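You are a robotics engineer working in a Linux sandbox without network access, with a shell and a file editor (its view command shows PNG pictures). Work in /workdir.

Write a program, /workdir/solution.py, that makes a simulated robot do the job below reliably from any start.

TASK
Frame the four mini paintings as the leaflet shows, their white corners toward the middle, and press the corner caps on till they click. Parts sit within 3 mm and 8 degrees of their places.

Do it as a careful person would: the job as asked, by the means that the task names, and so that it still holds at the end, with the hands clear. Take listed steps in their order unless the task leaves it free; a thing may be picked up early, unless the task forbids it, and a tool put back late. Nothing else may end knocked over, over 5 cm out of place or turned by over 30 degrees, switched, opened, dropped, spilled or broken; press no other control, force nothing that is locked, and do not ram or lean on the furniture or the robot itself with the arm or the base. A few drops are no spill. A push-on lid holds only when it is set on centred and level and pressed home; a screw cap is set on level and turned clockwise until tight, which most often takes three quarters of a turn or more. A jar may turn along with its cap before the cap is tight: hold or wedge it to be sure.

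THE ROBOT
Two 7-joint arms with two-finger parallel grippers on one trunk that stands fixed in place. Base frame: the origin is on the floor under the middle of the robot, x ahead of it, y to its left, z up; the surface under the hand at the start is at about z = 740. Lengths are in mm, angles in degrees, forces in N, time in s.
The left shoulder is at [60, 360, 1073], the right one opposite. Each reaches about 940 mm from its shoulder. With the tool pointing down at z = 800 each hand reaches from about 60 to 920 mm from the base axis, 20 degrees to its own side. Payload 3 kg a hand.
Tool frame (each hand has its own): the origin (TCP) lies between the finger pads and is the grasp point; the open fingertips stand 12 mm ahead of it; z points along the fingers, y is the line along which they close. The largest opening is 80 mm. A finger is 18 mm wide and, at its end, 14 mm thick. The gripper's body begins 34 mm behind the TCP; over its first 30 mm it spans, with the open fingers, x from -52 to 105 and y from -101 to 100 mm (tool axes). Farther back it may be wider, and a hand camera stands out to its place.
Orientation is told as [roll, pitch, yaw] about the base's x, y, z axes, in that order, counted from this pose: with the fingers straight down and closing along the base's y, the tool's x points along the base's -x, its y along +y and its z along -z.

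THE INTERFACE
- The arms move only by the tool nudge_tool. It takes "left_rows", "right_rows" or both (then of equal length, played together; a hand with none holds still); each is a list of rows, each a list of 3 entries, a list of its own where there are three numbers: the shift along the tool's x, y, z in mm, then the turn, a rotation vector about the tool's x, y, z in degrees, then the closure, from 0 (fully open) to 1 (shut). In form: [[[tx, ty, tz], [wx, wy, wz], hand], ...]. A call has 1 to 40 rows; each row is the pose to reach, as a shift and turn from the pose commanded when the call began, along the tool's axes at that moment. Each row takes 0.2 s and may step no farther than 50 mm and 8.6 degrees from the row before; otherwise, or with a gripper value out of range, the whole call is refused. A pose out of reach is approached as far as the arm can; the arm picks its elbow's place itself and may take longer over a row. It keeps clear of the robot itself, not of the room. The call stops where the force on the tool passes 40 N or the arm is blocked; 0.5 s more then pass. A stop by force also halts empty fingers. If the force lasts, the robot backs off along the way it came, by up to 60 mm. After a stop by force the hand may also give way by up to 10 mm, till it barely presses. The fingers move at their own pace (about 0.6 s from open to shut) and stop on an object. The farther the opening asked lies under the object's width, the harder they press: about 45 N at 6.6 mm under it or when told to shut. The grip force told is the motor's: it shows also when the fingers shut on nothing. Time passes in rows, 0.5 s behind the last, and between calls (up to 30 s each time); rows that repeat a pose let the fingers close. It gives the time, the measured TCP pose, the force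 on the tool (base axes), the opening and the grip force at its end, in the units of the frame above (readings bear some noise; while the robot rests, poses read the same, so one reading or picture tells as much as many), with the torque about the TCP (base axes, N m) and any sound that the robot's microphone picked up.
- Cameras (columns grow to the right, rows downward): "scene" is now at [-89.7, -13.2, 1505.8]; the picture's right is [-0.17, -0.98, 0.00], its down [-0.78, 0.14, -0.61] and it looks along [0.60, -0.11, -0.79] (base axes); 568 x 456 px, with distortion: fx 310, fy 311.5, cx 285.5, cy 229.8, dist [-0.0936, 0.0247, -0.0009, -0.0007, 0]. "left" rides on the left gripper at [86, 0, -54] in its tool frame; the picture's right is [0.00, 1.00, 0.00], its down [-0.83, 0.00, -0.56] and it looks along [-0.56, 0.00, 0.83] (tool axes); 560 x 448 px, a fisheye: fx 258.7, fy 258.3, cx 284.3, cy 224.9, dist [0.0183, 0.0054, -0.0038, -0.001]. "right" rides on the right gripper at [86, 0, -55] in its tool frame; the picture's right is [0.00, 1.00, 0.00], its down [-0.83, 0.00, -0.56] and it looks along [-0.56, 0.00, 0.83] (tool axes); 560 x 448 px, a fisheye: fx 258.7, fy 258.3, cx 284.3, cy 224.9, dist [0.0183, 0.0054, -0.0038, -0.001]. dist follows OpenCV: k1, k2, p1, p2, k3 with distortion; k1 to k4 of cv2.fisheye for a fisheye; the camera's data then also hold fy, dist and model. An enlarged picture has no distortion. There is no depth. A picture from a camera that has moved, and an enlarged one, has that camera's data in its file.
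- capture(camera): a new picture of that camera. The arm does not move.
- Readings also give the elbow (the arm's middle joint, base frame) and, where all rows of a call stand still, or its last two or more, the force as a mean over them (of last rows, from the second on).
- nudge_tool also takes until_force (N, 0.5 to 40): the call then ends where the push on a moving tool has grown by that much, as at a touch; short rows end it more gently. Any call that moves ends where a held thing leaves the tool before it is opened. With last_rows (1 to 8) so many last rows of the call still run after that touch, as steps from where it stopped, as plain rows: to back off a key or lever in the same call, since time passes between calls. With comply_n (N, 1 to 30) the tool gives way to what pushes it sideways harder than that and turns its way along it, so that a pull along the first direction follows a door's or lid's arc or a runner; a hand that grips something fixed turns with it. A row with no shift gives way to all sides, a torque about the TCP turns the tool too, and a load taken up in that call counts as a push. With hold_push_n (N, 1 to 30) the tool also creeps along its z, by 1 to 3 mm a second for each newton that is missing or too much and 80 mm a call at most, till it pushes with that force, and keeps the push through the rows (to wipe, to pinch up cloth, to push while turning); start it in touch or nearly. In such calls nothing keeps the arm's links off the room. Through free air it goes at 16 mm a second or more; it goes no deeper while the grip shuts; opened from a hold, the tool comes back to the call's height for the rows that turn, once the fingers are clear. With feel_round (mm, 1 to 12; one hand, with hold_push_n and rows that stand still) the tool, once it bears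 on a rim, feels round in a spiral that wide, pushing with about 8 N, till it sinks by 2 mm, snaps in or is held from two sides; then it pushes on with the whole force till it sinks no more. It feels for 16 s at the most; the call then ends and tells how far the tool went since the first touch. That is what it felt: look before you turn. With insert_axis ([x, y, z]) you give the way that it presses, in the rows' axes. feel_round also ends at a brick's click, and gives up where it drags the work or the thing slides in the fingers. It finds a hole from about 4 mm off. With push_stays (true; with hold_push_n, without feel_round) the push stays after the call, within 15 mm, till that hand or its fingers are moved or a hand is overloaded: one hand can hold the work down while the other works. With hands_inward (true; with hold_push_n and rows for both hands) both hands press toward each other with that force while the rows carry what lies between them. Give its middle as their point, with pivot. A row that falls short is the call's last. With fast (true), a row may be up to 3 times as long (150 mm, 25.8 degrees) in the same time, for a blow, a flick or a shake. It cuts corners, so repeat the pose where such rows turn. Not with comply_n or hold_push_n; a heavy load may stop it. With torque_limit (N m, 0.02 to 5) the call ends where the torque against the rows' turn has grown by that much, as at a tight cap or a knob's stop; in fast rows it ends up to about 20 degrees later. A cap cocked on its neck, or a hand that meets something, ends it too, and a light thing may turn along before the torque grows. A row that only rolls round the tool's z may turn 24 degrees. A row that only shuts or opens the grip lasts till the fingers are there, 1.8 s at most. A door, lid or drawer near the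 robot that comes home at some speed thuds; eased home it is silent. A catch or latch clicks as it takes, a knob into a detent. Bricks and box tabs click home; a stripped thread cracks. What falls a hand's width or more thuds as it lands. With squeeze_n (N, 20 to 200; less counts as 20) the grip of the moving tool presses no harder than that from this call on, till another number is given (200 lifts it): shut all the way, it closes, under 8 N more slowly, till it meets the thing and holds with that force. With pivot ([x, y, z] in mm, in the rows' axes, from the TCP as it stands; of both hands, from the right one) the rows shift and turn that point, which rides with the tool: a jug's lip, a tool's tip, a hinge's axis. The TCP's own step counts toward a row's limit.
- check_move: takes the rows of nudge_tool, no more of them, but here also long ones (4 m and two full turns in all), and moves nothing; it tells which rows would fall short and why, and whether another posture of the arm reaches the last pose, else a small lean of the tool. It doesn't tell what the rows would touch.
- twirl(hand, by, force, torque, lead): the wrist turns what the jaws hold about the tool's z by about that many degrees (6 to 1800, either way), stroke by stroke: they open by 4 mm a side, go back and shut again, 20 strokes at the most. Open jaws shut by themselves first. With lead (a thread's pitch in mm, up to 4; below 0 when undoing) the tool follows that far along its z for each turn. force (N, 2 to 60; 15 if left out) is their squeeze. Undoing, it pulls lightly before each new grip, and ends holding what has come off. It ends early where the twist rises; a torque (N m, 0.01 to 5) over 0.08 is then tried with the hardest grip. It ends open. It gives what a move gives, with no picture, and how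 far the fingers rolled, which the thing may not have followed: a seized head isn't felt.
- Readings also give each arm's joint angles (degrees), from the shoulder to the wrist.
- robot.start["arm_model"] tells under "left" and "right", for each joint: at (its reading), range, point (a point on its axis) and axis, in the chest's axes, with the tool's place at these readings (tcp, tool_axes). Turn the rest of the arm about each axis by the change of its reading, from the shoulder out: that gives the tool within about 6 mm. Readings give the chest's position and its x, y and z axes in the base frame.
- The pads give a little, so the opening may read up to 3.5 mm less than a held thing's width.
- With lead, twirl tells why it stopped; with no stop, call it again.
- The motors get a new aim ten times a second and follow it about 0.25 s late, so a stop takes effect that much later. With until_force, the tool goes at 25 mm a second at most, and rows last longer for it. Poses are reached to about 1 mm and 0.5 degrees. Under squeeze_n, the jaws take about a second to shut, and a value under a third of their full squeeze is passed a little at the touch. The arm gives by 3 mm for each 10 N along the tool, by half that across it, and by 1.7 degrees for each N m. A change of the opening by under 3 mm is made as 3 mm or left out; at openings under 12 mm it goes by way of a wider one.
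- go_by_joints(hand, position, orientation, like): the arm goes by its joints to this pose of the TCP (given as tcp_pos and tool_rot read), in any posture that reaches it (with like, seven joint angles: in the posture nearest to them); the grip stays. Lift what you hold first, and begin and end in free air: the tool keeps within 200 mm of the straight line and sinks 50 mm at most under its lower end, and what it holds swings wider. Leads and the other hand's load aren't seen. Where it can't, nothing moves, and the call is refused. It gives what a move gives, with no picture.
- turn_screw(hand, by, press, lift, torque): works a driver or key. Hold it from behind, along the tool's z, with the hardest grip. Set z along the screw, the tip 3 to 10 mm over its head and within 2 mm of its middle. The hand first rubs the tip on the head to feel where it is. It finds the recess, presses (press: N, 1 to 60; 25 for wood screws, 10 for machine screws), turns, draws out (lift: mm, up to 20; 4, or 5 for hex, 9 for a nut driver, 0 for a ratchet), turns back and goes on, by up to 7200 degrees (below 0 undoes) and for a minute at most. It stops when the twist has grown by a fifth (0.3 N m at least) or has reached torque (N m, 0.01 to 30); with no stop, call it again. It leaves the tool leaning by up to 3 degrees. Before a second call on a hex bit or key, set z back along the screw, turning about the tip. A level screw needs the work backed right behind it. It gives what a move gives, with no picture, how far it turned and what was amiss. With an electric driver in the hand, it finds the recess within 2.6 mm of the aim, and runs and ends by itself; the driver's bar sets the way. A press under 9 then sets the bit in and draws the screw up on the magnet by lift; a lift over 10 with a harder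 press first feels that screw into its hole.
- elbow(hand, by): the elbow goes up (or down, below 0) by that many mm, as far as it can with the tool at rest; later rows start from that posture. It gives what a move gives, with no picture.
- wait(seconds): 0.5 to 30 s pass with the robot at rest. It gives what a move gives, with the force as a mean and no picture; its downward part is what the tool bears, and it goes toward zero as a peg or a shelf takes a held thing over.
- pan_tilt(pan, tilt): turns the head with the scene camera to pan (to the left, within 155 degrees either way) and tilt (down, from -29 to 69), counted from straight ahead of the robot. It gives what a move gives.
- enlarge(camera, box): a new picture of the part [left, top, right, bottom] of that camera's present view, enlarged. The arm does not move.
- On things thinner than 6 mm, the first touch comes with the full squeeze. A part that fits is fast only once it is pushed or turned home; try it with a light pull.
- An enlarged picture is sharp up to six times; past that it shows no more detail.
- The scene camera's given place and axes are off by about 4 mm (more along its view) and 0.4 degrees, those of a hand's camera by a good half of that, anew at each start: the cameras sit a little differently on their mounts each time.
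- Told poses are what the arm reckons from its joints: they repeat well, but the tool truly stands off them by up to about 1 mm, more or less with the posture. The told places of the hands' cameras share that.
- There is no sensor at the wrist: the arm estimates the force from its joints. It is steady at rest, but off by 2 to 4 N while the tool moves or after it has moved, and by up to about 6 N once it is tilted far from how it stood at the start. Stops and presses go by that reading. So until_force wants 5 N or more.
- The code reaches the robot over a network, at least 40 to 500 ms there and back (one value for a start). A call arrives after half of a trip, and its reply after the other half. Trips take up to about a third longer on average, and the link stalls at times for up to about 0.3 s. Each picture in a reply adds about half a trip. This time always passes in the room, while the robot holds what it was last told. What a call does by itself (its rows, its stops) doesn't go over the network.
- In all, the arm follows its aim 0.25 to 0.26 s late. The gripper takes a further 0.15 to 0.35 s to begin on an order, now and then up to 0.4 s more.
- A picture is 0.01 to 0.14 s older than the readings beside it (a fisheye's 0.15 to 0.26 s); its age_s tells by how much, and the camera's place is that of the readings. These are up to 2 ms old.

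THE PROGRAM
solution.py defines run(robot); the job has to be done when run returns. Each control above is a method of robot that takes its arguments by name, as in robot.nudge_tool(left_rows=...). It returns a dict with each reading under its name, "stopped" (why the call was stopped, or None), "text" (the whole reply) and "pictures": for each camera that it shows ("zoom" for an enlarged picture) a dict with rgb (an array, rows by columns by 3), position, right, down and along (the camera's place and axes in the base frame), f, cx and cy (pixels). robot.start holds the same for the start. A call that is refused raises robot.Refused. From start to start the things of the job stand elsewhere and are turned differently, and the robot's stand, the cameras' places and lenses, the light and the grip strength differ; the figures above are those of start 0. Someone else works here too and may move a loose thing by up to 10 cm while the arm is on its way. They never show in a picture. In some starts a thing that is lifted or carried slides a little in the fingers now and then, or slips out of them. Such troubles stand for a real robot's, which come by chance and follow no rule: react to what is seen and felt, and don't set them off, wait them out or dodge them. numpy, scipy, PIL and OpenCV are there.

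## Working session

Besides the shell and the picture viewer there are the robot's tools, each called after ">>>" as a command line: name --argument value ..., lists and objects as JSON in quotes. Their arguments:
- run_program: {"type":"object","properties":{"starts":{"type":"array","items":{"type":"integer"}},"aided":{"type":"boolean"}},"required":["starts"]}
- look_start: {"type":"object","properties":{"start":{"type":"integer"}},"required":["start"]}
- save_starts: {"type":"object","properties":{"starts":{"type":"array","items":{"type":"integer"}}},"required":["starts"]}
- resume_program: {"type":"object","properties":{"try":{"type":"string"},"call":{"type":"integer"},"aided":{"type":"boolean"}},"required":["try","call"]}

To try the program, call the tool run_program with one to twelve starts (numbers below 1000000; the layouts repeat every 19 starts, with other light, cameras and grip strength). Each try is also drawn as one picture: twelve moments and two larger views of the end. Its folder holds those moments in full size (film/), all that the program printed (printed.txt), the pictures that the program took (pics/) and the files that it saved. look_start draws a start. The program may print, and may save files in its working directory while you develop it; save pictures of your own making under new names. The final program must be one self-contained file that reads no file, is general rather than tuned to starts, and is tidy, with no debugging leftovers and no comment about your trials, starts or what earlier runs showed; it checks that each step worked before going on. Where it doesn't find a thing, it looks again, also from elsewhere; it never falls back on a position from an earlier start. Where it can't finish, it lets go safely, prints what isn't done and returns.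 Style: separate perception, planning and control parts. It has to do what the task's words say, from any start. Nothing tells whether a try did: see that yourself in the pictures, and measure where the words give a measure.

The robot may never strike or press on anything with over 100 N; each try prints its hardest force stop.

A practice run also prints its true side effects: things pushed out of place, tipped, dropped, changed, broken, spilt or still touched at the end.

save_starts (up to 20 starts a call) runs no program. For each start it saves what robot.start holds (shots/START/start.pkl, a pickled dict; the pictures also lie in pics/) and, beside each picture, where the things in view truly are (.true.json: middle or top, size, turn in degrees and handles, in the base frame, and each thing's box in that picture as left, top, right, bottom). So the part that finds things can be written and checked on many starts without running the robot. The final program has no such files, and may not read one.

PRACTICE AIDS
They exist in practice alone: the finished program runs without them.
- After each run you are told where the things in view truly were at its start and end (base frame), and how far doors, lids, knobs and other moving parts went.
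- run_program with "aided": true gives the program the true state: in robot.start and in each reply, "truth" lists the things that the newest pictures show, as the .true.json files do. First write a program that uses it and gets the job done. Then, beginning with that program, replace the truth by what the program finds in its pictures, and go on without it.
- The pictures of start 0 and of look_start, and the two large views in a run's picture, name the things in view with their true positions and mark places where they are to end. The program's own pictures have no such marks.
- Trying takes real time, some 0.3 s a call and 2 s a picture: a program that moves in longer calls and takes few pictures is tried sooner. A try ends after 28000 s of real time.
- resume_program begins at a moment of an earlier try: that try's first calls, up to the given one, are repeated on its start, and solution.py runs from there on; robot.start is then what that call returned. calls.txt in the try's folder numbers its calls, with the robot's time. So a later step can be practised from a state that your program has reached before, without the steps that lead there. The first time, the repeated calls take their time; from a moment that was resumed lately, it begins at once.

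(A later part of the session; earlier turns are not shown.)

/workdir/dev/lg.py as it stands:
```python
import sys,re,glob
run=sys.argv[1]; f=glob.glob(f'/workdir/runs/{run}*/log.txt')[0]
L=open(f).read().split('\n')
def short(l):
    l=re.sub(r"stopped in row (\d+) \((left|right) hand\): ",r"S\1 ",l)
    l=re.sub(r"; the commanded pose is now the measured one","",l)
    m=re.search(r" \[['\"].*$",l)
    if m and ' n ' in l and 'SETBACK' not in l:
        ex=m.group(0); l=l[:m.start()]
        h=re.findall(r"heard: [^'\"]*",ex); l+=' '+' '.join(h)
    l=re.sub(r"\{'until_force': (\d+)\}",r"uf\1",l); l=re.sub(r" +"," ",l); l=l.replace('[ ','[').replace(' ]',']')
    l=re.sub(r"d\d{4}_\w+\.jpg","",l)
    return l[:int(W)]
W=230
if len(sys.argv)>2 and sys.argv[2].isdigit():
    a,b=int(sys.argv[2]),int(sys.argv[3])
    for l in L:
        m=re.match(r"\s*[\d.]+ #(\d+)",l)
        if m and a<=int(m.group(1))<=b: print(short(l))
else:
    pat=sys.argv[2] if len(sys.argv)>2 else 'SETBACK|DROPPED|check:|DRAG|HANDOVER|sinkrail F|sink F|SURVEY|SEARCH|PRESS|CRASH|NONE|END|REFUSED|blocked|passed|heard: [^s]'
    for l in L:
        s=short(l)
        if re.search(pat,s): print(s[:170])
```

```bash
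cd /workdir; python3 dev/lg.py 024_start131 34 90 | cut -c1-200; ls runs/024_start131/film runs/024_start131/*.png; cat runs/024_start131/printed.txt | tail
```

```text
 32.7 #35 r n 7 to [423.9 -223.6 977.3] err [0.4 0.4 0.3] 0.3 F [1.9, -2.5, 0.4] gap 80.0 q [12 -2 8 133 0 79 0] 
 32.7 #36 found blue painting 0.64 [100.2 -190.5 8.3] y-90 t0 
 32.7 #36 found gold painting 0.61 [15.1 190. 8.] y-90 t0 
 32.7 #36 found pink painting 0.61 [118.4 200.8 8.1] y-53 t0 
 32.7 #36 found teal painting 0.58 [-21.1 -191.4 7.8] y140 t0 
 32.7 #36 found long rail 0.66 [-15. 270.2 12.8] y0 t0 
 32.7 #36 found long rail 0.60 [85.2 327.4 12.6] y170 t0 
 32.7 #36 found short rail 0.53 [68.5 -273.5 12.7] y177 t0 
 32.7 #36 found spacer 0.79 [-72.1 219.2 10.7] y84 t0 
 32.7 #36 found spacer 0.67 [-143.1 -36.8 10.2] y5 t0 
 32.7 #36 found spacer 0.62 [-141.7 -192.1 9.8] y153 t0 
 32.7 #36 found spacer 0.59 [-147.8 -300.9 10.] y117 t0 
 32.7 #36 found cap 0.70 [-169.7 166.3 6.7] y0 t0 
 32.7 #36 found cap 0.64 [-124.3 -121.7 6.7] y0 t0 
 32.7 #36 found cap 0.63 [-125.4 132.8 6.7] y0 t0 
 32.7 #36 found cap 0.54 [159.5 39.5 -11.2] y0 t0 
 32.7 #36 found short rail 0.41 [79.5 -341.7 12.5] y178 t0 
 32.7 #36 board [450.5 70.3 756.1] 0.1 mounts [array([0.4, -0.2, 0.3]), array([2.4, 0.5, 5.2])]
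 32.7 #36 FETCH cap [159.5 39.5 -11.2] y0 t0
 32.7 #36 first r c7.0 p-0 r0 w15/27 g[-0. 0. 7.7] down [-140. 32. 6.8] y0 t0
 67.5 #38 r n 15 to [609.9 110.1 822.6] err [-0.9 0.5 -0.6] 0.4 F [-0.3, -1.1, -0.7] gap 27.2 q [34 49 8 82 -8 49 40] 
 67.5 #39 anchor [-0.3 0.1 0.3]
 67.5 #40 examine 0.68 [155.6 41.7 -10.4] y-0 t0 moved [-3.9 2.2 0.9]  
 67.5 #40 first r c6.3 p-5 r0 w15/35 g[2.3 0. 8.] down [-140. 32. 6.8] y-0 t0
 70.9 #42 r n 2 to [608.2 112.1 782.1] err [0. -0.2 0.6] 0.5 F [0.9, -1.6, -1.9] gap 35.2 q [37 52 5 85 -10 40 48] 
 70.9 #42 first r c6.3 p-5 r0 w15/35 g[2.3 0. 8.] down [-140. 32. 6.8] y-0 t0
 73.3 #43 r n 2 to [608.2 112.1 778.1] err [0.6 0.2 -0.4] 0.1 F [-0.9, -1.9, -1.5] gap 35.2 q [38 52 4 85 -11 40 48] 
 74.4 #44 r n 2 to [608.2 112.1 778.1] err [0.6 0.2 -0.1] 0.1 F [-0.8, -1.8, -1.5] gap 35.2 q [38 52 4 85 -11 40 48] 
 75.5 #45 r n 2 to [608.2 112.1 778.1] err [-0.4 0.2 -0.1] 0.1 F [-0.3, -1.0, -0.9] gap 35.2 q [38 52 4 85 -11 40 48] 
 78.2 #46 r n 10 to [608.2 112.1 754.1] err [-0.5 0. -0.] 0.1 F [0.5, -0.9, -0.6] gap 35.2 q [38 55 4 84 -11 38 48] uf8 
 79.5 #47 r n 1 to [608.2 112.1 754.1] err [-0.5 -0.1 -0.] 0.1 F [0.5, -1.0, -0.6] gap 14.4 q [38 55 4 84 -11 38 48] {'squeeze_n': 30} 
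 81.2 #48 r n 5 to [607.7 112. 784.1] err [-0.2 -0.1 0.3] 0.1 F [0.2, -1.1, -0.6] gap 14.4 q [38 51 4 85 -10 40 48] 
 81.2 #48 next r c5.7 p-5 r0 w15/15 g[1.8 0. 8.] down [-140. 32. 6.8] y-0 t0
 81.2 #48 SETDOWN
 84.2 #50 r n 12 to [312.1 102.5 793.2] err [32.5 10.3 40.] 0.3 F [1.2, 0.0, -0.9] gap 0.0 q [53 23 6 128 -14 27 71] S10 the held thing left the tool 
 84.2 #50 SETBACK the part has slipped ['set_down', 'travel', 'follow_route', 'go', 'check_load']
 85.9 #51 r n 5 to [344.6 112.8 833.2] err [0.3 0.2 0.] 0.2 F [-0.6, -0.3, -0.3] gap 0.0 q [53 23 6 128 -14 27 71] 
 85.9 #51 SEARCH NEAR
 85.9 #52 anchor [0.1 -0.9 0.7]
 85.9 #52 found cap 0.52 [-51.9 58.6 15.7] y-0 t0 
 89.8 #54 r n 9 to [331.1 115.1 933.3] err [-0.7 0.2 -0.1] 0.1 F [0.8, -0.9, -0.5] gap 79.6 q [43 12 14 124 16 48 66] 
 89.8 #55 anchor [0. 0.1 -0.6]
 89.8 #55 found cap 0.56 [-131. 128. 20.2] y-0 t0 
 89.8 #55 FETCH cap [-131. 128. 20.2] y-0 t0
 89.8 #55 first r c6.3 p-0 r0 w15/35 g[-0. 0. 7.7] down [-140. 32. 6.8] y-0 t0
 94.7 #57 r n 8 to [319.6 197.9 854.6] err [-0.1 -1. -0.2] 0.3 F [1.1, -1.7, -0.7] gap 35.4 q [55 29 10 113 -8 38 70] 
 94.7 #58 anchor [-0.3 -0.3 0.5]
 94.7 #59 examine 0.40 [-131.9 132.5 19.] y-0 t0 moved [-0.9 4.5 -1.2]  
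 101.7 #61 r n 21 to [317.5 220. 847.9] err [-0.3 0. 0.1] 0.4 F [1.3, -1.0, -1.2] gap 79.6 q [48 41 24 95 -26 64 -16] 
 101.7 #62 examine 0.68 [-126.3 133.5 9.7] y-0 t0 moved [5.7 1.1 -9.3]  
 101.7 #62 first NONE
 101.7 #62 SETBACK no good hold ['assemble', 'advance', 'fetch']
 104.4 #63 r n 5 to [317.2 220. 848.] err [0. 0. 0.1] 0.2 F [1.3, -1.1, -1.1] gap 79.6 q [48 41 24 95 -26 64 -16] 
 104.4 #63 FETCH spacer [-72.1 219.2 10.7] y84 t0
 104.4 #63 first r c1.0 p-0 r0 w32/52 g[-0. 0. 8.] fit [-34. 44. 19.] y90 t0
 107.1 #65 r n 6 to [378.6 288.8 845.8] err [0.2 -0.2 -0.1] 0.2 F [0.6, -0.5, -0.9] gap 51.6 q [47 49 22 82 -21 53 -9] 
 107.1 #66 anchor [-0.5 1.4 -0.8]
 107.1 #67 examine 0.90 [-71.6 220. 11.1] y84 t0 moved [0.5 0.8 0.4]  
 107.1 #67 first r c0.3 p-0 r0 w32/52 g[-0. 0. 8.] fit [-34. 44. 19.] y90 t0
 109.1 #69 r n 2 to [377.9 290.7 803.3] err [0.1 0.4 0.6] 0.1 F [1.7, -1.2, -0.8] gap 51.6 q [48 53 21 81 -22 50 -8] 
 109.1 #70 examine 0.83 [-71.7 219.9 11.3] y84 t0 moved [-0.1 -0.1 0.3]  
 109.1 #70 first r c0.3 p-0 r0 w32/52 g[-0. 0. 8.] fit [-34. 44. 19.] y90 t0
 110.7 #71 r n 2 to [377.8 290.6 799.6] err [0.3 0.2 -0.2] 0.2 F [1.0, -0.9, -1.2] gap 51.6 q [48 54 21 81 -22 50 -8] 
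 111.8 #72 r n 2 to [377.8 290.6 799.6] err [0.3 0.2 -0.] 0.2 F [1.0, -0.8, -1.0] gap 51.6 q [48 54 21 81 -22 50 -8] 
 114.5 #73 r n 10 to [377.8 290.6 775.6] err [0.3 0.5 0.7] 0.1 F [0.8, -0.3, -0.6] gap 51.6 q [48 56 20 80 -23 48 -8] uf8 
 116.3 #74 r n 1 to [377.8 290.6 775.6] err [-0.1 0.3 0.3] 0.2 F [0.0, -0.2, -0.2] gap 31.6 q [48 56 20 80 -23 48 -8] {'squeeze_n': 30} 
 118.0 #75 r n 5 to [377.7 290.9 805.9] err [-0.4 0.5 0.] 0.2 F [1.2, -1.6, -1.4] gap 31.6 q [48 53 21 81 -22 50 -9] 
 118.0 #75 next r c0.3 p-0 r0 w32/32 g[0.6 0. 8.7] fit [-34. 44. 19.] y90 t0
 120.7 #77 r n 9 to [415.5 115.3 810.] err [-0.6 -0.3 -0.8] 0.2 F [1.2, -0.7, -1.6] gap 31.6 q [30 34 22 116 -23 34 -21] 
 120.7 #79 grip 0.76 slid [-0.2 -0.1 -0.9] [0.1 0.1 0.1] 
 120.7 #79 sight board [0.7 -0. 1.1] target [0.7 0.1 1.3] sup 0.65 
 122.4 #80 r n 2 to [416.1 115.3 799.3] err [-0.6 -0.2 0.3] 0.5 F [0.2, 0.3, -1.1] gap 31.6 q [31 35 22 116 -23 32 -21] 
 123.6 #81 r n 2 to [416.1 115.3 799.3] err [0.2 -0.1 0.2] 0.1 F [-0.6, -1.3, -0.5] gap 31.6 q [31 35 22 116 -23 33 -21] 
 124.7 #82 r n 8 to [416.1 115.3 780.3] err [0.6 0.1 17.7] 0.0 F [0.2, -0.3, 0.1] gap 31.6 q [31 35 22 116 -23 33 -21] uf7 S2 TOUCH 
 142.0 #83 r n 3 to [416.7 115.4 798.] err [1.4 3. -0.6] 0.5 F [-2.7, -1.0, 7.2] gap 31.6 q [31 36 22 115 -23 33 -21] {'hold_push_n': 10, 'feel_round': 3} 
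 143.2 #84 r n 7 to [418.1 118.4 780.3] err [0.6 -1.2 16.8] 0.4 F [1.0, -2.1, -0.6] gap 31.6 q [31 36 22 115 -23 33 -21] uf7 S2 TOUCH 
 143.2 #84 sink False [2.6 1.9 12.8]
 144.7 #85 r n 4 to [418.7 117.2 810.3] err [1. -0.9 -0.3] 0.1 F [-0.1, -0.8, 0.0] gap 31.6 q [30 34 22 116 -22 34 -22] 
 144.7 #85 next r c0.1 p0 r0 w32/32 g[0.4 0.1 7.8] fit [-34. 44. 19.] y90 t0
 146.0 #87 r n 2 to [416.2 115.2 810.2] err [-0.4 0.5 0.2] 0.3 F [-0.1, -0.6, -1.7] gap 31.6 q [30 34 23 116 -22 34 -22] 
 146.0 #89 grip 0.71 slid [-0. 0. -0.4] [-0.2 -1.8 0.1] 
 146.0 #89 sight board [-0.1 0.2 0.1] target [-0.2 0.2 0.3] sup 0.65 
 147.7 #90 r n 2 to [416. 115.6 799.] err [-0.1 -0.4 0.7] 0.3 F [0.1, 0.3, -0.3] gap 31.6 q [32 35 21 115 -24 35 -20] 
runs/024_start131/film.png

runs/024_start131/film:
00_0s.png
01_63s.png
02_102s.png
03_168s.png
04_271s.png
05_417s.png
06_514s.png
07_708s.png
08_991s.png
09_1222s.png
10_1437s.png
11_1618s.png
Not finished: dev time limit. Not fitted: 1 x gold painting, 2 x long rail, 2 x short rail, 4 x cap.
placed 7 setbacks 11 clock 1617.7
```

```bash
cd /workdir; cat src/f_find.py
```

```text
# ======================================================================================
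# Perception: finding the board, the leaflet and the parts
# ======================================================================================

TABLE_HEIGHT = 740.0
SEARCH_STEP = 4.0
OUTWARD = (-EX, EX, -EY, EY)
# The ranges of log(red / green) and log(green / blue), measured against the bare work board.
TINTS = {'teal': ((-9, -0.18), (-0.12, 0.25)), 'pink': ((0.33, 9), (-9, -0.2)), 'blue': ((-0.8, 0.02), (-9, -0.2)),
         'gold': ((0.08, 0.5), (0.62, 9)), 'dark wood': ((0.24, 0.46), (0.2, 0.7)),
         'pale wood': ((0.12, 0.32), (0.18, 0.6)), 'neutral': ((-0.1, 0.11), (-0.12, 0.16))}
WARM_TINTS = ('gold', 'pale wood', 'dark wood')


def chroma(colours):
    logs = np.log(colours + 0.03)
    return logs[..., :2] - logs[..., 1:]


def likeness(colours, tint):
    """From 0 to 1, how much balanced colours look like the tint."""
    low, high = np.transpose(TINTS[tint])
    ratios = chroma(colours)
    return np.clip(0.5 + np.minimum(ratios - low, high - ratios).min(-1) / 0.05, 0, 1)


def board_grey(picture, board):
    """The colour of the bare work board in a picture."""
    points = apply(board, grid(np.arange(-165, 140, 8), [*range(-350, -130, 8), *range(134, 351, 8)], [0]))
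    colours = picture.sample(picture.project(points[picture.shows(points)])[0])
    middle = np.zeros(2)
    for radius in (0.3, 0.15, 0.08, 0.08):
        plain = np.linalg.norm(chroma(colours) - middle, axis=1) < radius
        middle = np.median(chroma(colours[plain]), axis=0)
    return np.median(colours[plain], axis=0)


def find_pads(pictures):
    """Where pictures, posed in the tool's frame, show the pads of the wide open fingers, and how clearly."""
    found = []
    for step in sorted(grid(*[np.arange(-9, 10, 3)] * 3), key=np.linalg.norm)[:200]:
        frame = fit(PADS, shift(*step), pictures, (3, 3, 3, 0.02, 0.02, 0.02), (3, 2, 1, 0.5, 0.5))
        found.append((frame, support(PADS, frame, pictures)[0]))
        if found[-1][1] > 0.7:
            break
    return max(found, key=lambda entry: entry[1])


def find_board_roughly(picture):
    """The likeliest pose of the board in an overview, as a cool slab with a dark panel, and its score."""
    step = 5.0
    xs, ys = np.arange(150, 1000, step), np.arange(-750, 750, step)
    logs = np.log(picture.colours(grid(xs, ys, [TABLE_HEIGHT + 20])) + 0.04).reshape(len(xs), len(ys), 3)
    warmth, light = logs[..., 0] - logs[..., 2], logs.mean(2)
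    offsets = np.arange(-430, 431, step)

    def mean(image, mask):
        return cv2.filter2D(image.astype(np.float32), -1, (mask / mask.sum()).astype(np.float32))

    found = []
    for yaw in range(-60, 61, 4):
        x, y, _ = np.moveaxis((grid(offsets, offsets, [0]) @ rot(EZ * yaw)).reshape(len(offsets), -1, 3), -1, 0)
        off_panel = np.maximum(np.abs(x) - 94, np.abs(y) - 114)
        off_board = np.maximum(np.abs(x - BOARD_SPAN[0].mean()) - 160, np.abs(y) - 360)
        dark = mean(light, (off_panel > 11) & (off_panel < 41)) - mean(light, off_panel < -4)
        cool = mean(warmth, (off_board > 5) & (off_board < 30)) - mean(warmth, (off_board < 0) & (off_panel > 11))
        score = np.maximum(dark, 0) * np.maximum(cool, 0)
        i, j = np.unravel_index(np.argmax(score), score.shape)
        found.append((pose(rot(EZ * yaw), (xs[i], ys[j], TABLE_HEIGHT + BOARD_THICKNESS)), score[i, j]))
    return max(found, key=lambda entry: entry[1])


def register(pictures, board, occluders):
    """The board's level pose near board. Each picture's camera is corrected so that it sees the board just there."""
    board = fit(BOARD, board, pictures, (15, 15, 0.5, 0.01, 0.01, 3), (25, 15, 8, 4, 2), occluders)
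    for picture in pictures:
        seen = fit(BOARD, board, [picture], (2, 2, 2, 0.25, 0.25, 0.25), (4, 2.5, 1.5, 1), occluders)
        picture.correct(board @ inverse(seen))
    return board


def over_views(pictures, points, rate, occluders=Boxes(), floor=0.3):
    """For each row of points, the mean of rate(picture, rows) over those that the pictures show, near ones counting most."""
    total, amount = np.zeros((2, len(points)))
    for picture in pictures:
        middles = points.mean(1)
        distance = np.linalg.norm(middles - picture.eye, axis=1)
        rows = np.nonzero((distance < 520) & picture.shows(middles, occluders))[0]
        for chunk in pieces(rows, 60000 // points.shape[1]) if len(rows) else ():
            values, weights = rate(picture, chunk)
            weights = weights * picture.project(points[chunk])[1] * (350 / distance[chunk, None]) ** 3
            total[chunk] += (values * weights).mean(1)
            amount[chunk] += weights.mean(1)
    return total / np.maximum(amount, floor)


def tint_score(pictures, points, tint, occluders=Boxes()):
    """For each row of points, how much of it the pictures show in the tint."""
    return over_views(pictures, points, lambda picture, rows: (likeness(picture.colours(points[rows]), tint), 1.0),
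                      occluders)


def edge_score(pictures, shape, frames, occluders):
    """For each pose of the shape, roughly how much of its outline the pictures show."""
    pick = np.linspace(0, len(shape.points) - 1, 64).astype(int)
    points = apply_each(frames, shape.points[pick])

    def rate(picture, rows):
        rotations = frames[rows, :3, :3]
        way = unit(np.einsum('ni,nij->nj', picture.eye - frames[rows, :3, 3], rotations))
        facing = np.einsum('pkj,nj->npk', shape.normals[pick], way).max(2) > 0.1
        return picture.edges(points[rows], shape.tangents[pick] @ rotations.transpose(0, 2, 1)), facing

    return over_views(pictures, points, rate, occluders, floor=0.2)


def hole_score(pictures, shape, frames, occluders):
    """For each pose of the shape, how dark the pictures are where its holes should show."""
    points = apply_each(frames, shape.holes[:, :3])

    def rate(picture, rows):
        upward = np.sum(unit(picture.eye - frames[rows, :3, 3]) * frames[rows, :3, 2], axis=1)
        return picture.dark_spots(points[rows]), upward[:, None] * shape.holes[:, 3] > 0.25

    return over_views(pictures, points, rate, occluders, floor=0.1)


def find_leaflet(pictures, board):
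    """The pose of the middle of the leaflet's lower edge, or None."""
    xs, ys = np.arange(150, 380, 4), np.arange(-600, 601, 4)
    points = apply(board, grid(xs, ys, [-BOARD_THICKNESS]))[:, None]
    paper = (tint_score(pictures, points, 'neutral') - tint_score(pictures, points, 'pale wood')).reshape(len(xs), -1)
    along = np.linspace(-200, 200, 30)
    inside = np.vstack([grid([7], along, [0]), grid([12, 18, 24], [-202, -196, 196, 202], [0])])
    outside = np.vstack([grid([-7], along, [0]), grid([-2, 4, 10], [-232, -224, 224, 232], [0])])
    frames = poses(rot(np.arange(-24, 25, 2)[:, None] * EZ)[:, None],
                   grid(np.arange(156, 320, 4), np.arange(-320, 321, 8), [-BOARD_THICKNESS]))

    def mean(some, marks):
        cells = np.rint((apply_each(some, marks)[..., :2] - (xs[0], ys[0])) / 4).astype(int)
        return paper[tuple(np.moveaxis(np.clip(cells, 0, np.array(paper.shape) - 1), -1, 0))].mean(1)

    scores = piecewise(lambda some: mean(some, inside) - mean(some, outside), frames, 4000)
    if scores.max() < 0.6:
        return None
    rough, screens = board @ frames[np.argmax(scores)], board_boxes().moved(board)
    return fit(leaflet_shape(), rough, pictures, (3, 5, 4, 0.01, 0.05, 1.5), (6, 4, 3, 2), screens)


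def off_board(spots):
    """How far spots in the board's frame lie outside each of its four edges."""
    return np.stack([BOARD_SPAN[0, 0] - spots[..., 0], spots[..., 0] - BOARD_SPAN[0, 1],
                     BOARD_SPAN[1, 0] - spots[..., 1], spots[..., 1] - BOARD_SPAN[1, 1]], axis=-1)


def off_board_direction(board, frame):
    """The outward direction at the edge of the board that a pose is nearest to, or farthest beyond."""
    return board[:3, :3] @ OUTWARD[np.argmax(off_board(apply(inverse(board), frame[:3, 3])))]


def resting_poses(kind, spots, step):
    """The poses, in the board's frame, in which a part can rest over the spots: flat, or leaning on the board's edge."""
    yaws = rot(np.arange(0, 180, 3 if kind.slender else 7.5)[:, None] * EZ)
    sides = [np.eye(3), rot(90 * EX), rot(-90 * EX), rot(180 * EX)][:4 if kind.slender else 2]
    outside = off_board(spots)
    floor = np.where(outside.max(1) > 0, -BOARD_THICKNESS, 0.0)
    found = [poses((yaws @ side)[:, None], np.column_stack([spots[:, :2], floor + np.abs(side[2]) @ kind.half]))
             for side in sides]
    for edge, outward in enumerate(OUTWARD):
        near = spots[(outside.argmax(1) == edge) & (outside[:, edge] > -step)]
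        overhang = off_board(near)[:, edge]
        reach = np.abs(outward @ yaws)[:, :2] @ kind.half[:2]
        slope = np.arange(BOARD_THICKNESS + 3, 2 * kind.half[0], 4.0)
        lean = np.arcsin(BOARD_THICKNESS / slope)
        needed = (slope - reach[:, None]) * np.cos(lean) + kind.half[2] * np.sin(lean)
        i, j, k = np.nonzero((np.abs(overhang[:, None, None] - needed) < step / 2) & (slope < 2 * reach[:, None] + 4))
        if len(i):
            middles = near[i] + (needed[j, k] - overhang[i])[:, None] * outward
            middles[:, 2] = reach[j] * np.sin(lean[k]) + kind.half[2] * np.cos(lean[k]) - BOARD_THICKNESS
            found.append(poses(rot(np.degrees(lean[k])[:, None] * np.cross(EZ, outward)) @ yaws[j], middles))
    return np.concatenate(found)


def lies_flat(frame):
    return np.abs(frame[2, :3]).max() > np.cos(np.radians(2.5))


def at_rest(kind, frame, board):
    """The pose in which a part comes to rest on the board when it is let go at frame."""
    side = np.argmax(np.abs(frame[2, :3]))
    rotation = swing(frame[:3, side] * np.sign(frame[2, side]), EZ) @ frame[:3, :3]
    return pose(rotation, (*frame[:2, 3], board[2, 3] + kind.half[side]))


def nearest_views(pictures, point):
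    shown = [picture for picture in pictures if picture.shows(point[None])[0]]
    return sorted(shown, key=lambda picture: np.linalg.norm(picture.eye - point))[:3]


def inner_points(kind):
    """Points well inside a part."""
    if kind.slender:
        return grid(np.linspace(-0.78, 0.78, 9), [0], [0]) * kind.half
    return grid([-0.7, 0, 0.7], [-0.55, 0.55], [0]) * kind.half


def judge(kind, frame, pictures, occluders):
    """A part at frame, scored by how well its edges, colour, holes and ends show in the pictures."""
    def tinted(points, *others):
        return tint_score(pictures, apply(frame, points)[:, None], kind.tint, sum(others, occluders))

    score = support(kind.shape, frame, pictures, occluders)[0] * tinted(inner_points(kind)).mean() ** 0.5
    if len(kind.shape.holes):
        score *= 0.6 + 0.4 * hole_score(pictures, kind.shape, frame[None], occluders)[0]
    if kind.slender:
        ends = grid([-1, 1], [0], [0]) * kind.half + kind.solids.frames[0, :3, 3]
        score *= (0.6 + 0.4 * tinted(ends * (0.95, 1, 1)).min()) * (1.0 if tilt(frame) < 120 else 0.75)
        score *= 1.0 - 0.4 * tinted(ends * (1.1, 1, 1), kind.solids.moved(frame).grown(2)).max()
    return Part(kind, frame, score)


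def refine(kind, frame, pictures, occluders, reaches=(4, 2.5, 1.5, 1)):
    """The part near frame that fits the pictures best."""
    spread = (4, 4, 0.7, 0.3, 0.3, 6) if lies_flat(frame) else (4, 4, 3, 5, 5, 6)
    return judge(kind, fit(kind.shape, frame, pictures, spread, reaches, occluders), pictures, occluders)


def tinted_poses(kind, pictures, board, spots, occluders):
    """The resting poses over the spots in which a part's tint shows best, and how well it shows in each."""
    spots = spots + EZ * np.where(spots[:, 2:] < -1, 15.0, 9.0)
    spots = spots[tint_score(pictures, apply(board, spots)[:, None], kind.tint, occluders) > 0.45]
    points, kept, colour = inner_points(kind), np.empty((0, 4, 4)), np.empty(0)
    for some in pieces(spots, 120 if kind.slender else 500):
        frames = board @ resting_poses(kind, some, SEARCH_STEP)
        if kind is SPACER:
            frames = frames[hole_score(pictures, kind.shape, frames, occluders) > 0.25]
        frames = frames[tint_score(pictures, apply_each(frames, points[[0, -1]]), kind.tint) > 0.35]
        colour = np.append(colour, tint_score(pictures, apply_each(frames, points), kind.tint, occluders))
        best = np.argsort(-colour)[:min(40000, np.sum(colour > 0.5))]
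        kept, colour = np.concatenate([kept, frames])[best], colour[best]
    return kept, colour


def search(kind, pictures, board, spots, occluders, tries):
    """Likely parts of a kind over the spots (in the board's frame) that rest on the board or the table."""
    frames, colour = tinted_poses(kind, pictures, board, spots, occluders)
    edges = piecewise(lambda some: edge_score(pictures, kind.shape, some, occluders), frames, 4000)
    scores = colour * edges * (1 - tilt(frames) / 900)
    ends = apply_each(frames, grid([-1, 1], [0], [0]) * kind.half)
    found = []
    while len(found) < tries and scores.max(initial=0) > 0.15:
        best = np.argmax(scores)
        found.append(refine(kind, frames[best], nearest_views(pictures, frames[best, :3, 3]), occluders))
        moved = np.minimum(*[np.linalg.norm(ends - pair, axis=2).max(1) for pair in (ends[best], ends[best, ::-1])])
        alike = frames[:, :3, 2] @ frames[best, :3, 2] > 0.95
        scores = scores * np.where(moved < 0.7 * kind.half[0], np.where(alike & (moved < 9), 0.0, 0.85), 1.0)
    return found


def search_caps(pictures, board, spots, occluders):
    """Small golden blobs over the spots, as upright caps."""
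    ring = rot(np.arange(0, 360, 45)[:, None] * EZ) @ EX
    frames = board @ poses(np.eye(3), spots + EZ * CAP.half[2])
    inside = tint_score(pictures, apply_each(frames, 4.5 * ring), 'gold', occluders)
    frames, inside = frames[inside > 0.25], inside[inside > 0.25]
    scores = inside - 1.5 * tint_score(pictures, apply_each(frames, 17 * ring), 'gold', occluders)
    found = []
    while scores.max(initial=0) > 0.15:
        best = np.argmax(scores)
        distance = np.linalg.norm(frames[:, :2, 3] - frames[best, :2, 3], axis=1)
        weights = np.maximum(scores - 0.6 * scores[best], 0) * (distance < 9)
        frame = frames[best].copy()
        frame[:2, 3] = weights @ frames[:, :2, 3] / weights.sum()
        found.append(Part(CAP, frame, 0.7 * scores[best]))
        scores[distance < 14] = 0
    return found


class Trace:
    """Where a picture shows a kind's tint that no known thing explains (1), and where it shows another (-1).

    It is a chart of the board's plane round some spots. Its points are given in the board's frame.
    """

    def __init__(self, kind, picture, board, known, spots):
        self.eye = apply(inverse(board), picture.eye)
        self.low, high = spots[:, :2].min(0) - 90, spots[:, :2].max(0) + 90
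        self.cell = (high - self.low).max() / 260
        xs, ys = (np.arange(self.low[k], high[k], self.cell) for k in (0, 1))
< truncated lines 292-379 >
...own = any(picture.shows(points, occluders).any() for picture in facing)
    return over_views(facing, points[:, None], rate, occluders).mean() if shown else 0.3


def oriented(part, pictures, board, occluders, before=None):
    """The part with its top side settled, which its outline leaves open. In doubt it is as it was seen before.

    A painting tells it by its white corner. A spacer is taken to have its top up or, having tipped off the board,
    away from the board.
    """
    def likelihood(frame):
        kept = before is not None and apart(frame, before)[1] < 90
        if part.kind.white_corner:
            return whiteness(part.kind, frame, pictures, occluders) + 0.25 * kept
        return frame[:3, 2] @ (EZ + 0.3 * off_board_direction(board, frame)) + 1.6 * kept

    if part.kind.white_corner or part.kind is SPACER:
        part.frame = max((part.frame @ turn(axis, 180) for axis in (np.zeros(3), EX, EY, EZ)), key=likelihood)
    return part


def with_best(found, candidates, scene):
    """The parts found, and the best of the candidates as far as the scene lacks them and has room for them."""
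    found = list(found)
    for part in sorted(candidates, key=scene.belief, reverse=True):
        needed = sum(other.kind is part.kind for other in found) < scene.missing().count(part.kind)
        if needed and part.score > 0.2 and not part.solids.grown(-3).touching(solids_of(scene.parts + found)).any():
            found.append(part)
    return found


def find_parts(pictures, scene, spots):
    """The parts that the scene lacks which the pictures show over the spots.

    Those that are not plainly seen lying about the panel are also looked for on top of things.
    """
    board, wanted, found = scene.board, scene.missing() if len(spots) else [], []
    plain = spots[(spots[:, 2] < 1) & ((np.abs(spots[:, 0] - 4) > 112) | (np.abs(spots[:, 1]) > 126))]
    for group in (PAINTINGS, [LONG_RAIL, SHORT_RAIL], [SPACER], [CAP]):
        occluders, candidates = scene.screens() + solids_of(found), []
        for kind in group:
            if kind in wanted and len(plain):
                candidates += (search_caps(pictures, board, plain, occluders) if kind is CAP else
                               search(kind, pictures, board, plain, occluders, 5 + 5 * wanted.count(kind)))
        found = with_best(found, candidates, scene)
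    sure = [part for part in found if scene.belief(part) > (0.3 if part.kind is CAP else 0.5)]
    occluders, candidates = scene.screens() + solids_of(sure), [part for part in found if part not in sure]
    for kind in KINDS:
        if sum(part.kind is kind for part in sure) < wanted.count(kind):
            candidates += [Part(kind, part.frame, 0.85 * part.score)
                           for part in search_fallen(kind, pictures, board, scene.parts + sure, spots, occluders)]
    found = with_best(sure, candidates, scene)
    return [oriented(part, pictures, board, scene.screens() + solids_of([other for other in found if other is not part]))
            for part in found]


# ======================================================================================
# Perception: close looks at a single part
# ======================================================================================

SURE_SCORE = 0.6


def clear_score(kind):
    """The score from which a close look counts as showing a part."""
    return 0.33 if kind is CAP else 0.55


def close_score(kind, frame, pictures, occluders):
    """From 0 to 1, how well close pictures bear out a part at frame. Flat faces may glare, so only their edges count."""
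    edges = support(kind.shape, frame, pictures, occluders)[0]
    if kind is CAP:
        colour = tint_score(pictures, apply(frame, inner_points(kind))[:, None], kind.tint).mean()
        return edges * min(1.0, 0.3 + 1.5 * colour) * cap_end_score(frame, pictures, occluders)
    return edges * min(1.0, 0.3 + 1.6 * weakest_side(kind, frame, pictures, occluders))


def weakest_side(kind, frame, pictures, occluders):
    """How well the pictures bear out the edges at the worst of a part's ends and sides; 0.6 for one out of view."""
    matches = [Match(kind.shape, frame, picture, occluders, 1.0) for picture in pictures]
    points, tangents, agreement = map(np.concatenate, zip(*[(m.local, m.tangents, m.agreement(frame)) for m in matches]))
    sides = [(side * points[:, axis] > 0.75 * kind.half[axis]) & (np.abs(tangents[:, axis]) < 0.7)
             for axis in (0, 1) for side in (-1, 1)]
    return min((agreement[side].sum() + 1.2) / (side.sum() + 2) for side in sides)


def cap_end_score(frame, pictures, occluders):
    """How well it agrees with the pictures that a cap at frame has its dark hole in its base and none in its top."""
    ring = rot(np.outer(np.arange(0, 360, 30), EZ)) @ EX
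    scores = [1.0]
    for picture, end in itertools.product(pictures, (-1, 1)):
        middle = apply(frame, end * CAP.half[2] * EZ)
        if end * unit(picture.eye - middle) @ frame[:3, 2] > 0.25 and picture.shows(middle[None], occluders)[0]:
            inner, outer = (np.median(picture.colours(middle + radius * ring @ frame[:3, :3].T).mean(1))
                            for radius in (1.8, 4.8))
            hollow = np.clip(np.log((outer + 0.02) / (inner + 0.02)) / 0.5 - 0.3, 0, 1)
            scores.append(1 - 0.3 * (hollow if end > 0 else 1 - hollow))
    return min(scores)


def guesses(part, pictures, scene):
    """Poses to start from in a close look at a part: it may lie on another side than it seemed from afar."""
    if part.kind is CAP:
        middle = apply(inverse(scene.board), part.frame[:3, 3])
        spots = scene.floor_under(middle + grid(*[np.arange(-16, 17, 2)] * 2, [0]), part)
        blobs = [blob.frame for blob in search_caps(pictures[-1:], scene.board, spots, scene.screens(part))[:2]]
        sides = [np.eye(4), turn(EX, 180)] + [shift(z=0.75) @ turn(EZ, yaw) @ turn(EY, 90) for yaw in range(0, 360, 20)]
        return [part.frame] + [blob @ side for blob in blobs for side in sides]
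    if part.kind.slender:
        frames = [part.frame @ turn(EX, angle) for angle in range(0, 360, 90)]
        heights = [part.kind.half[1 + np.argmax(np.abs(frame[2, 1:3]))] for frame in frames]
        return [raised(frame, height - heights[0]) for frame, height in zip(frames, heights)]
    return [part.frame] + [shift(*step) @ part.frame for step in 6 * np.array([EX, -EX, EY, -EY])]


def examine(part, pictures, scene):
    """A loose part as close pictures show it, scored by the last of them."""
    occluders = scene.screens(part)

    def settled(frame, reaches):
        spread = (3, 3, 1.5, 0.3, 0.3, 8) if lies_flat(frame) else (3, 3, 1.2, 2, 2, 6)
        frame = fit(part.kind.shape, frame, pictures, spread, reaches, occluders)
        return Part(part.kind, frame, close_score(part.kind, frame, pictures, occluders))

    found = sorted((settled(frame, (4, 2, 1)) for frame in guesses(part, pictures, scene)),
                   key=lambda guess: -guess.score)
    best = max((settled(guess.frame, (1.5, 0.8, 0.5)) for guess in found[:3]), key=lambda guess: guess.score)
    best.score = close_score(part.kind, best.frame, pictures[-1:], occluders)
    return oriented(best, pictures, scene.board, occluders, part.frame)


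def measure_grip(kind, tool, grip, pictures):
    """The tool's pose in the frame of the part between its jaws, and how clearly that shows.

    The part may have slid, and a cap may have rolled over; such a pose has to fit better by a margin.
    """
    def settled(frame, spread, reaches, margin):
        frame = fit(kind.shape, tool @ frame, pictures, spread, reaches, basis=tool[:3, :3])
        return frame, support(kind.shape, frame, pictures)[0], margin

    held = inverse(grip)
    found = [settled(held, (2, 0.3, 1, 0.6, 1.5, 0.6), (3, 2, 1, 0.6), 0.0)]
    for along, down, angle in grid([-8, 0, 8], [-5, 0, 5], [-12, 0, 12]) if found[0][1] < 0.5 else ():
        slid = shift(along, 0, down) @ turn(EY, angle) @ held
        found.append(settled(slid, (4, 0.3, 3, 0.6, 6, 0.6), (5, 3, 1.5, 0.6), 0.05))
    for angle in range(45, 360, 45) if kind is CAP else ():
        rolled = pose(rot(angle * EY) @ held[:3, :3], held[:3, 3])
        found.append(settled(rolled, (2, 0.5, 2, 10, 15, 10), (3, 2, 1, 0.6), 0.16))
    frame, score, _ = max(found, key=lambda entry: entry[1] - entry[2])
    return inverse(frame) @ tool, score


def find_post(tip, pictures, occluders):
    """The pose of a post's top near tip, and how clearly it shows. Its distance from the camera is the least sure."""
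    sight = unit((tip[:3, 3] - pictures[0].eye) * (1, 1, 0))
    steps = grid(np.linspace(-8.4, 8.4, 15), np.linspace(-2.4, 2.4, 5)) @ (sight, np.cross(EZ, sight))
    frames = [fit(POST_TIP, shift(*step) @ tip, pictures, (1, 1, 0.1, 0.01, 0.01, 0.01), (0.9, 0.5, 0.3), occluders)
              for step in steps]
    return max(((frame, support(POST_TIP, frame, pictures, occluders)[0]) for frame in frames), key=lambda pair: pair[1])


def find_seated(part, target, pictures, scene):
    """A part that should sit at target, as the pictures show it."""
    kind, occluders = part.kind, scene.screens(part)
    sideways = 0.5 if kind is CAP else 1.5
    frames = [fit(kind.shape, raised(target, height), pictures, (sideways, sideways, 3, 3, 3, 2), (3, 2, 1, 0.6), occluders)
              for height in (0, 4, 9)]
    found = [Part(kind, frame, support(kind.shape, frame, pictures, occluders)[0]) for frame in frames]
    best = max(found, key=lambda seen: seen.score + 0.05 * (seen is found[0]))
    return oriented(best, pictures, scene.board, occluders, target)


class Scene:
    """What is known of the table: the board, the leaflet (in the board's frame) and the parts."""

    SIDES = Boxes.spanning((-900, 900, -900, 900, -60, -BOARD_THICKNESS), (-400, 600, -900, -650, -60, 900),
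                           (-220, 600, 545, 900, -60, 45))

    def __init__(self, board):
        self.board = self.surveyed_board = board
        self.leaflet = Boxes.spanning((160, 400, -450, 450, -20, 270))
        self.parts, self.refuted = [], []

    def move_board(self, board, surveyed=False):
        """Take the board to be at another pose, and all that lies about along with it.

        Single pictures only adjust the pose; they start from the surveyed one, so that their errors do not add up.
        """
        if surveyed:
            self.surveyed_board = board
        for part in self.parts:
            if not part.held:
                part.frame = board @ inverse(self.board) @ part.frame
        self.board = board

    def lying(self, without=None):
        return solids_of([part for part in self.parts if part is not without and not part.held])

    def fixed(self):
        """The board and what has been fitted on it."""
        return board_boxes().moved(self.board) + solids_of([part for part in self.parts if part.place is not None])

    def obstacles(self, without=None):
        return (board_boxes() + self.SIDES + self.leaflet.grown(1)).moved(self.board) + self.lying(without)

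    def screens(self, without=None):
        """What may hide a part from a camera."""
        return ((board_boxes(3.0) + self.leaflet).moved(self.board) + self.lying(without)).grown(-0.3)

    def overhang(self, part):
        """How far a part's middle lies outside the board."""
        return off_board(apply(inverse(self.board), part.frame[:3, 3])).max()

    def free_places(self, kind):
        return [place for place in kind.places if not any(part.place is place for part in self.parts)]

    def seat(self, part, place):
        part.frame, part.place = self.board @ place, place

    def loose(self, kinds):
        return [part for part in self.parts if part.kind in kinds and part.place is None]

    def step(self):
        """The kinds of part that the leaflet asks for next; none when the frame is done."""
        return next((kinds for kinds in STEPS if any(self.free_places(kind) for kind in kinds)), [])

    def in_the_way(self, part):
        """Whether a part lies on the panel or on another part, or is a cap that the frame would shut in behind it."""
        if part.kind is CAP and off_board(apply(inverse(self.board), part.frame[:3, 3]))[1] > -6:
            return True
        lower = [other for other in self.parts if other.frame[2, 3] < part.frame[2, 3] - 4]
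        panel = Boxes.spanning((-98, 98, -118, 118, 0, PANEL_TOP)).moved(self.board)
        return part.solids.moved(shift(z=-3)).touching(panel + solids_of(lower)).any()

    def due(self):
        """The loose parts to deal with now: first those in the way, then those of the present step."""
        return [part for part in self.loose(KINDS) if part.setbacks < 5 and self.in_the_way(part)] or self.loose(self.step())

    def place_under(self, part):
        """A free place of the present step that a loose part already sits on or over, with its pose there; or None.

        A part that will not go home there counts as loose in the end.
        """
        for place in self.free_places(part.kind) if part.kind in self.step() and part.setbacks < 4 else ():
            for target in self.board @ place @ np.array(part.kind.symmetries):
                offsets = apply(part.frame, part.kind.box.corners()) - apply(target, part.kind.box.corners())
                if np.abs(offsets[:, :2]).max() < 3.5 and offsets[:, 2].max() < part.kind.lead - 2:
                    return place, target
        return None

    def missing(self):
        """One entry for each part that is not known to be anywhere."""
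        return [kind for kind in KINDS for _ in range(len(kind.places) - sum(part.kind is kind for part in self.parts))]

    def refute(self, part):
        self.parts.remove(part)
        self.refuted.append(part)

    def belief(self, part):
        """The score of a find, but lower for a weak one where a close look has shown no such part."""
        refuted = sum(other.kind is part.kind and apart(other.frame, part.frame)[0] < 12 for other in self.refuted)
        return part.score * (1.0 if part.score > 0.55 else 0.5 ** refuted)

    def floor_under(self, spots, without=None):
        """The spots (in the board's frame), each set on the table or on whatever else is highest there."""
        solids = board_boxes() + self.lying(without).moved(inverse(self.board))
        low, drop = spots * (1, 1, 0) - BOARD_THICKNESS * EZ, 150 * EZ
        return low + np.outer(1 - solids.free_share(low + drop, low), drop)

    def spots(self, near=None, radius=140.0):
        """Points in the board's frame on which parts may lie: all, or those near a point of the room."""
        spots = grid(np.arange(-215, 260, SEARCH_STEP), np.arange(-520, 521, SEARCH_STEP), [0])
        if near is not None:
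            spots = spots[np.linalg.norm((apply(self.board, spots) - near)[:, :2], axis=1) < radius]
        return self.floor_under(spots)
```

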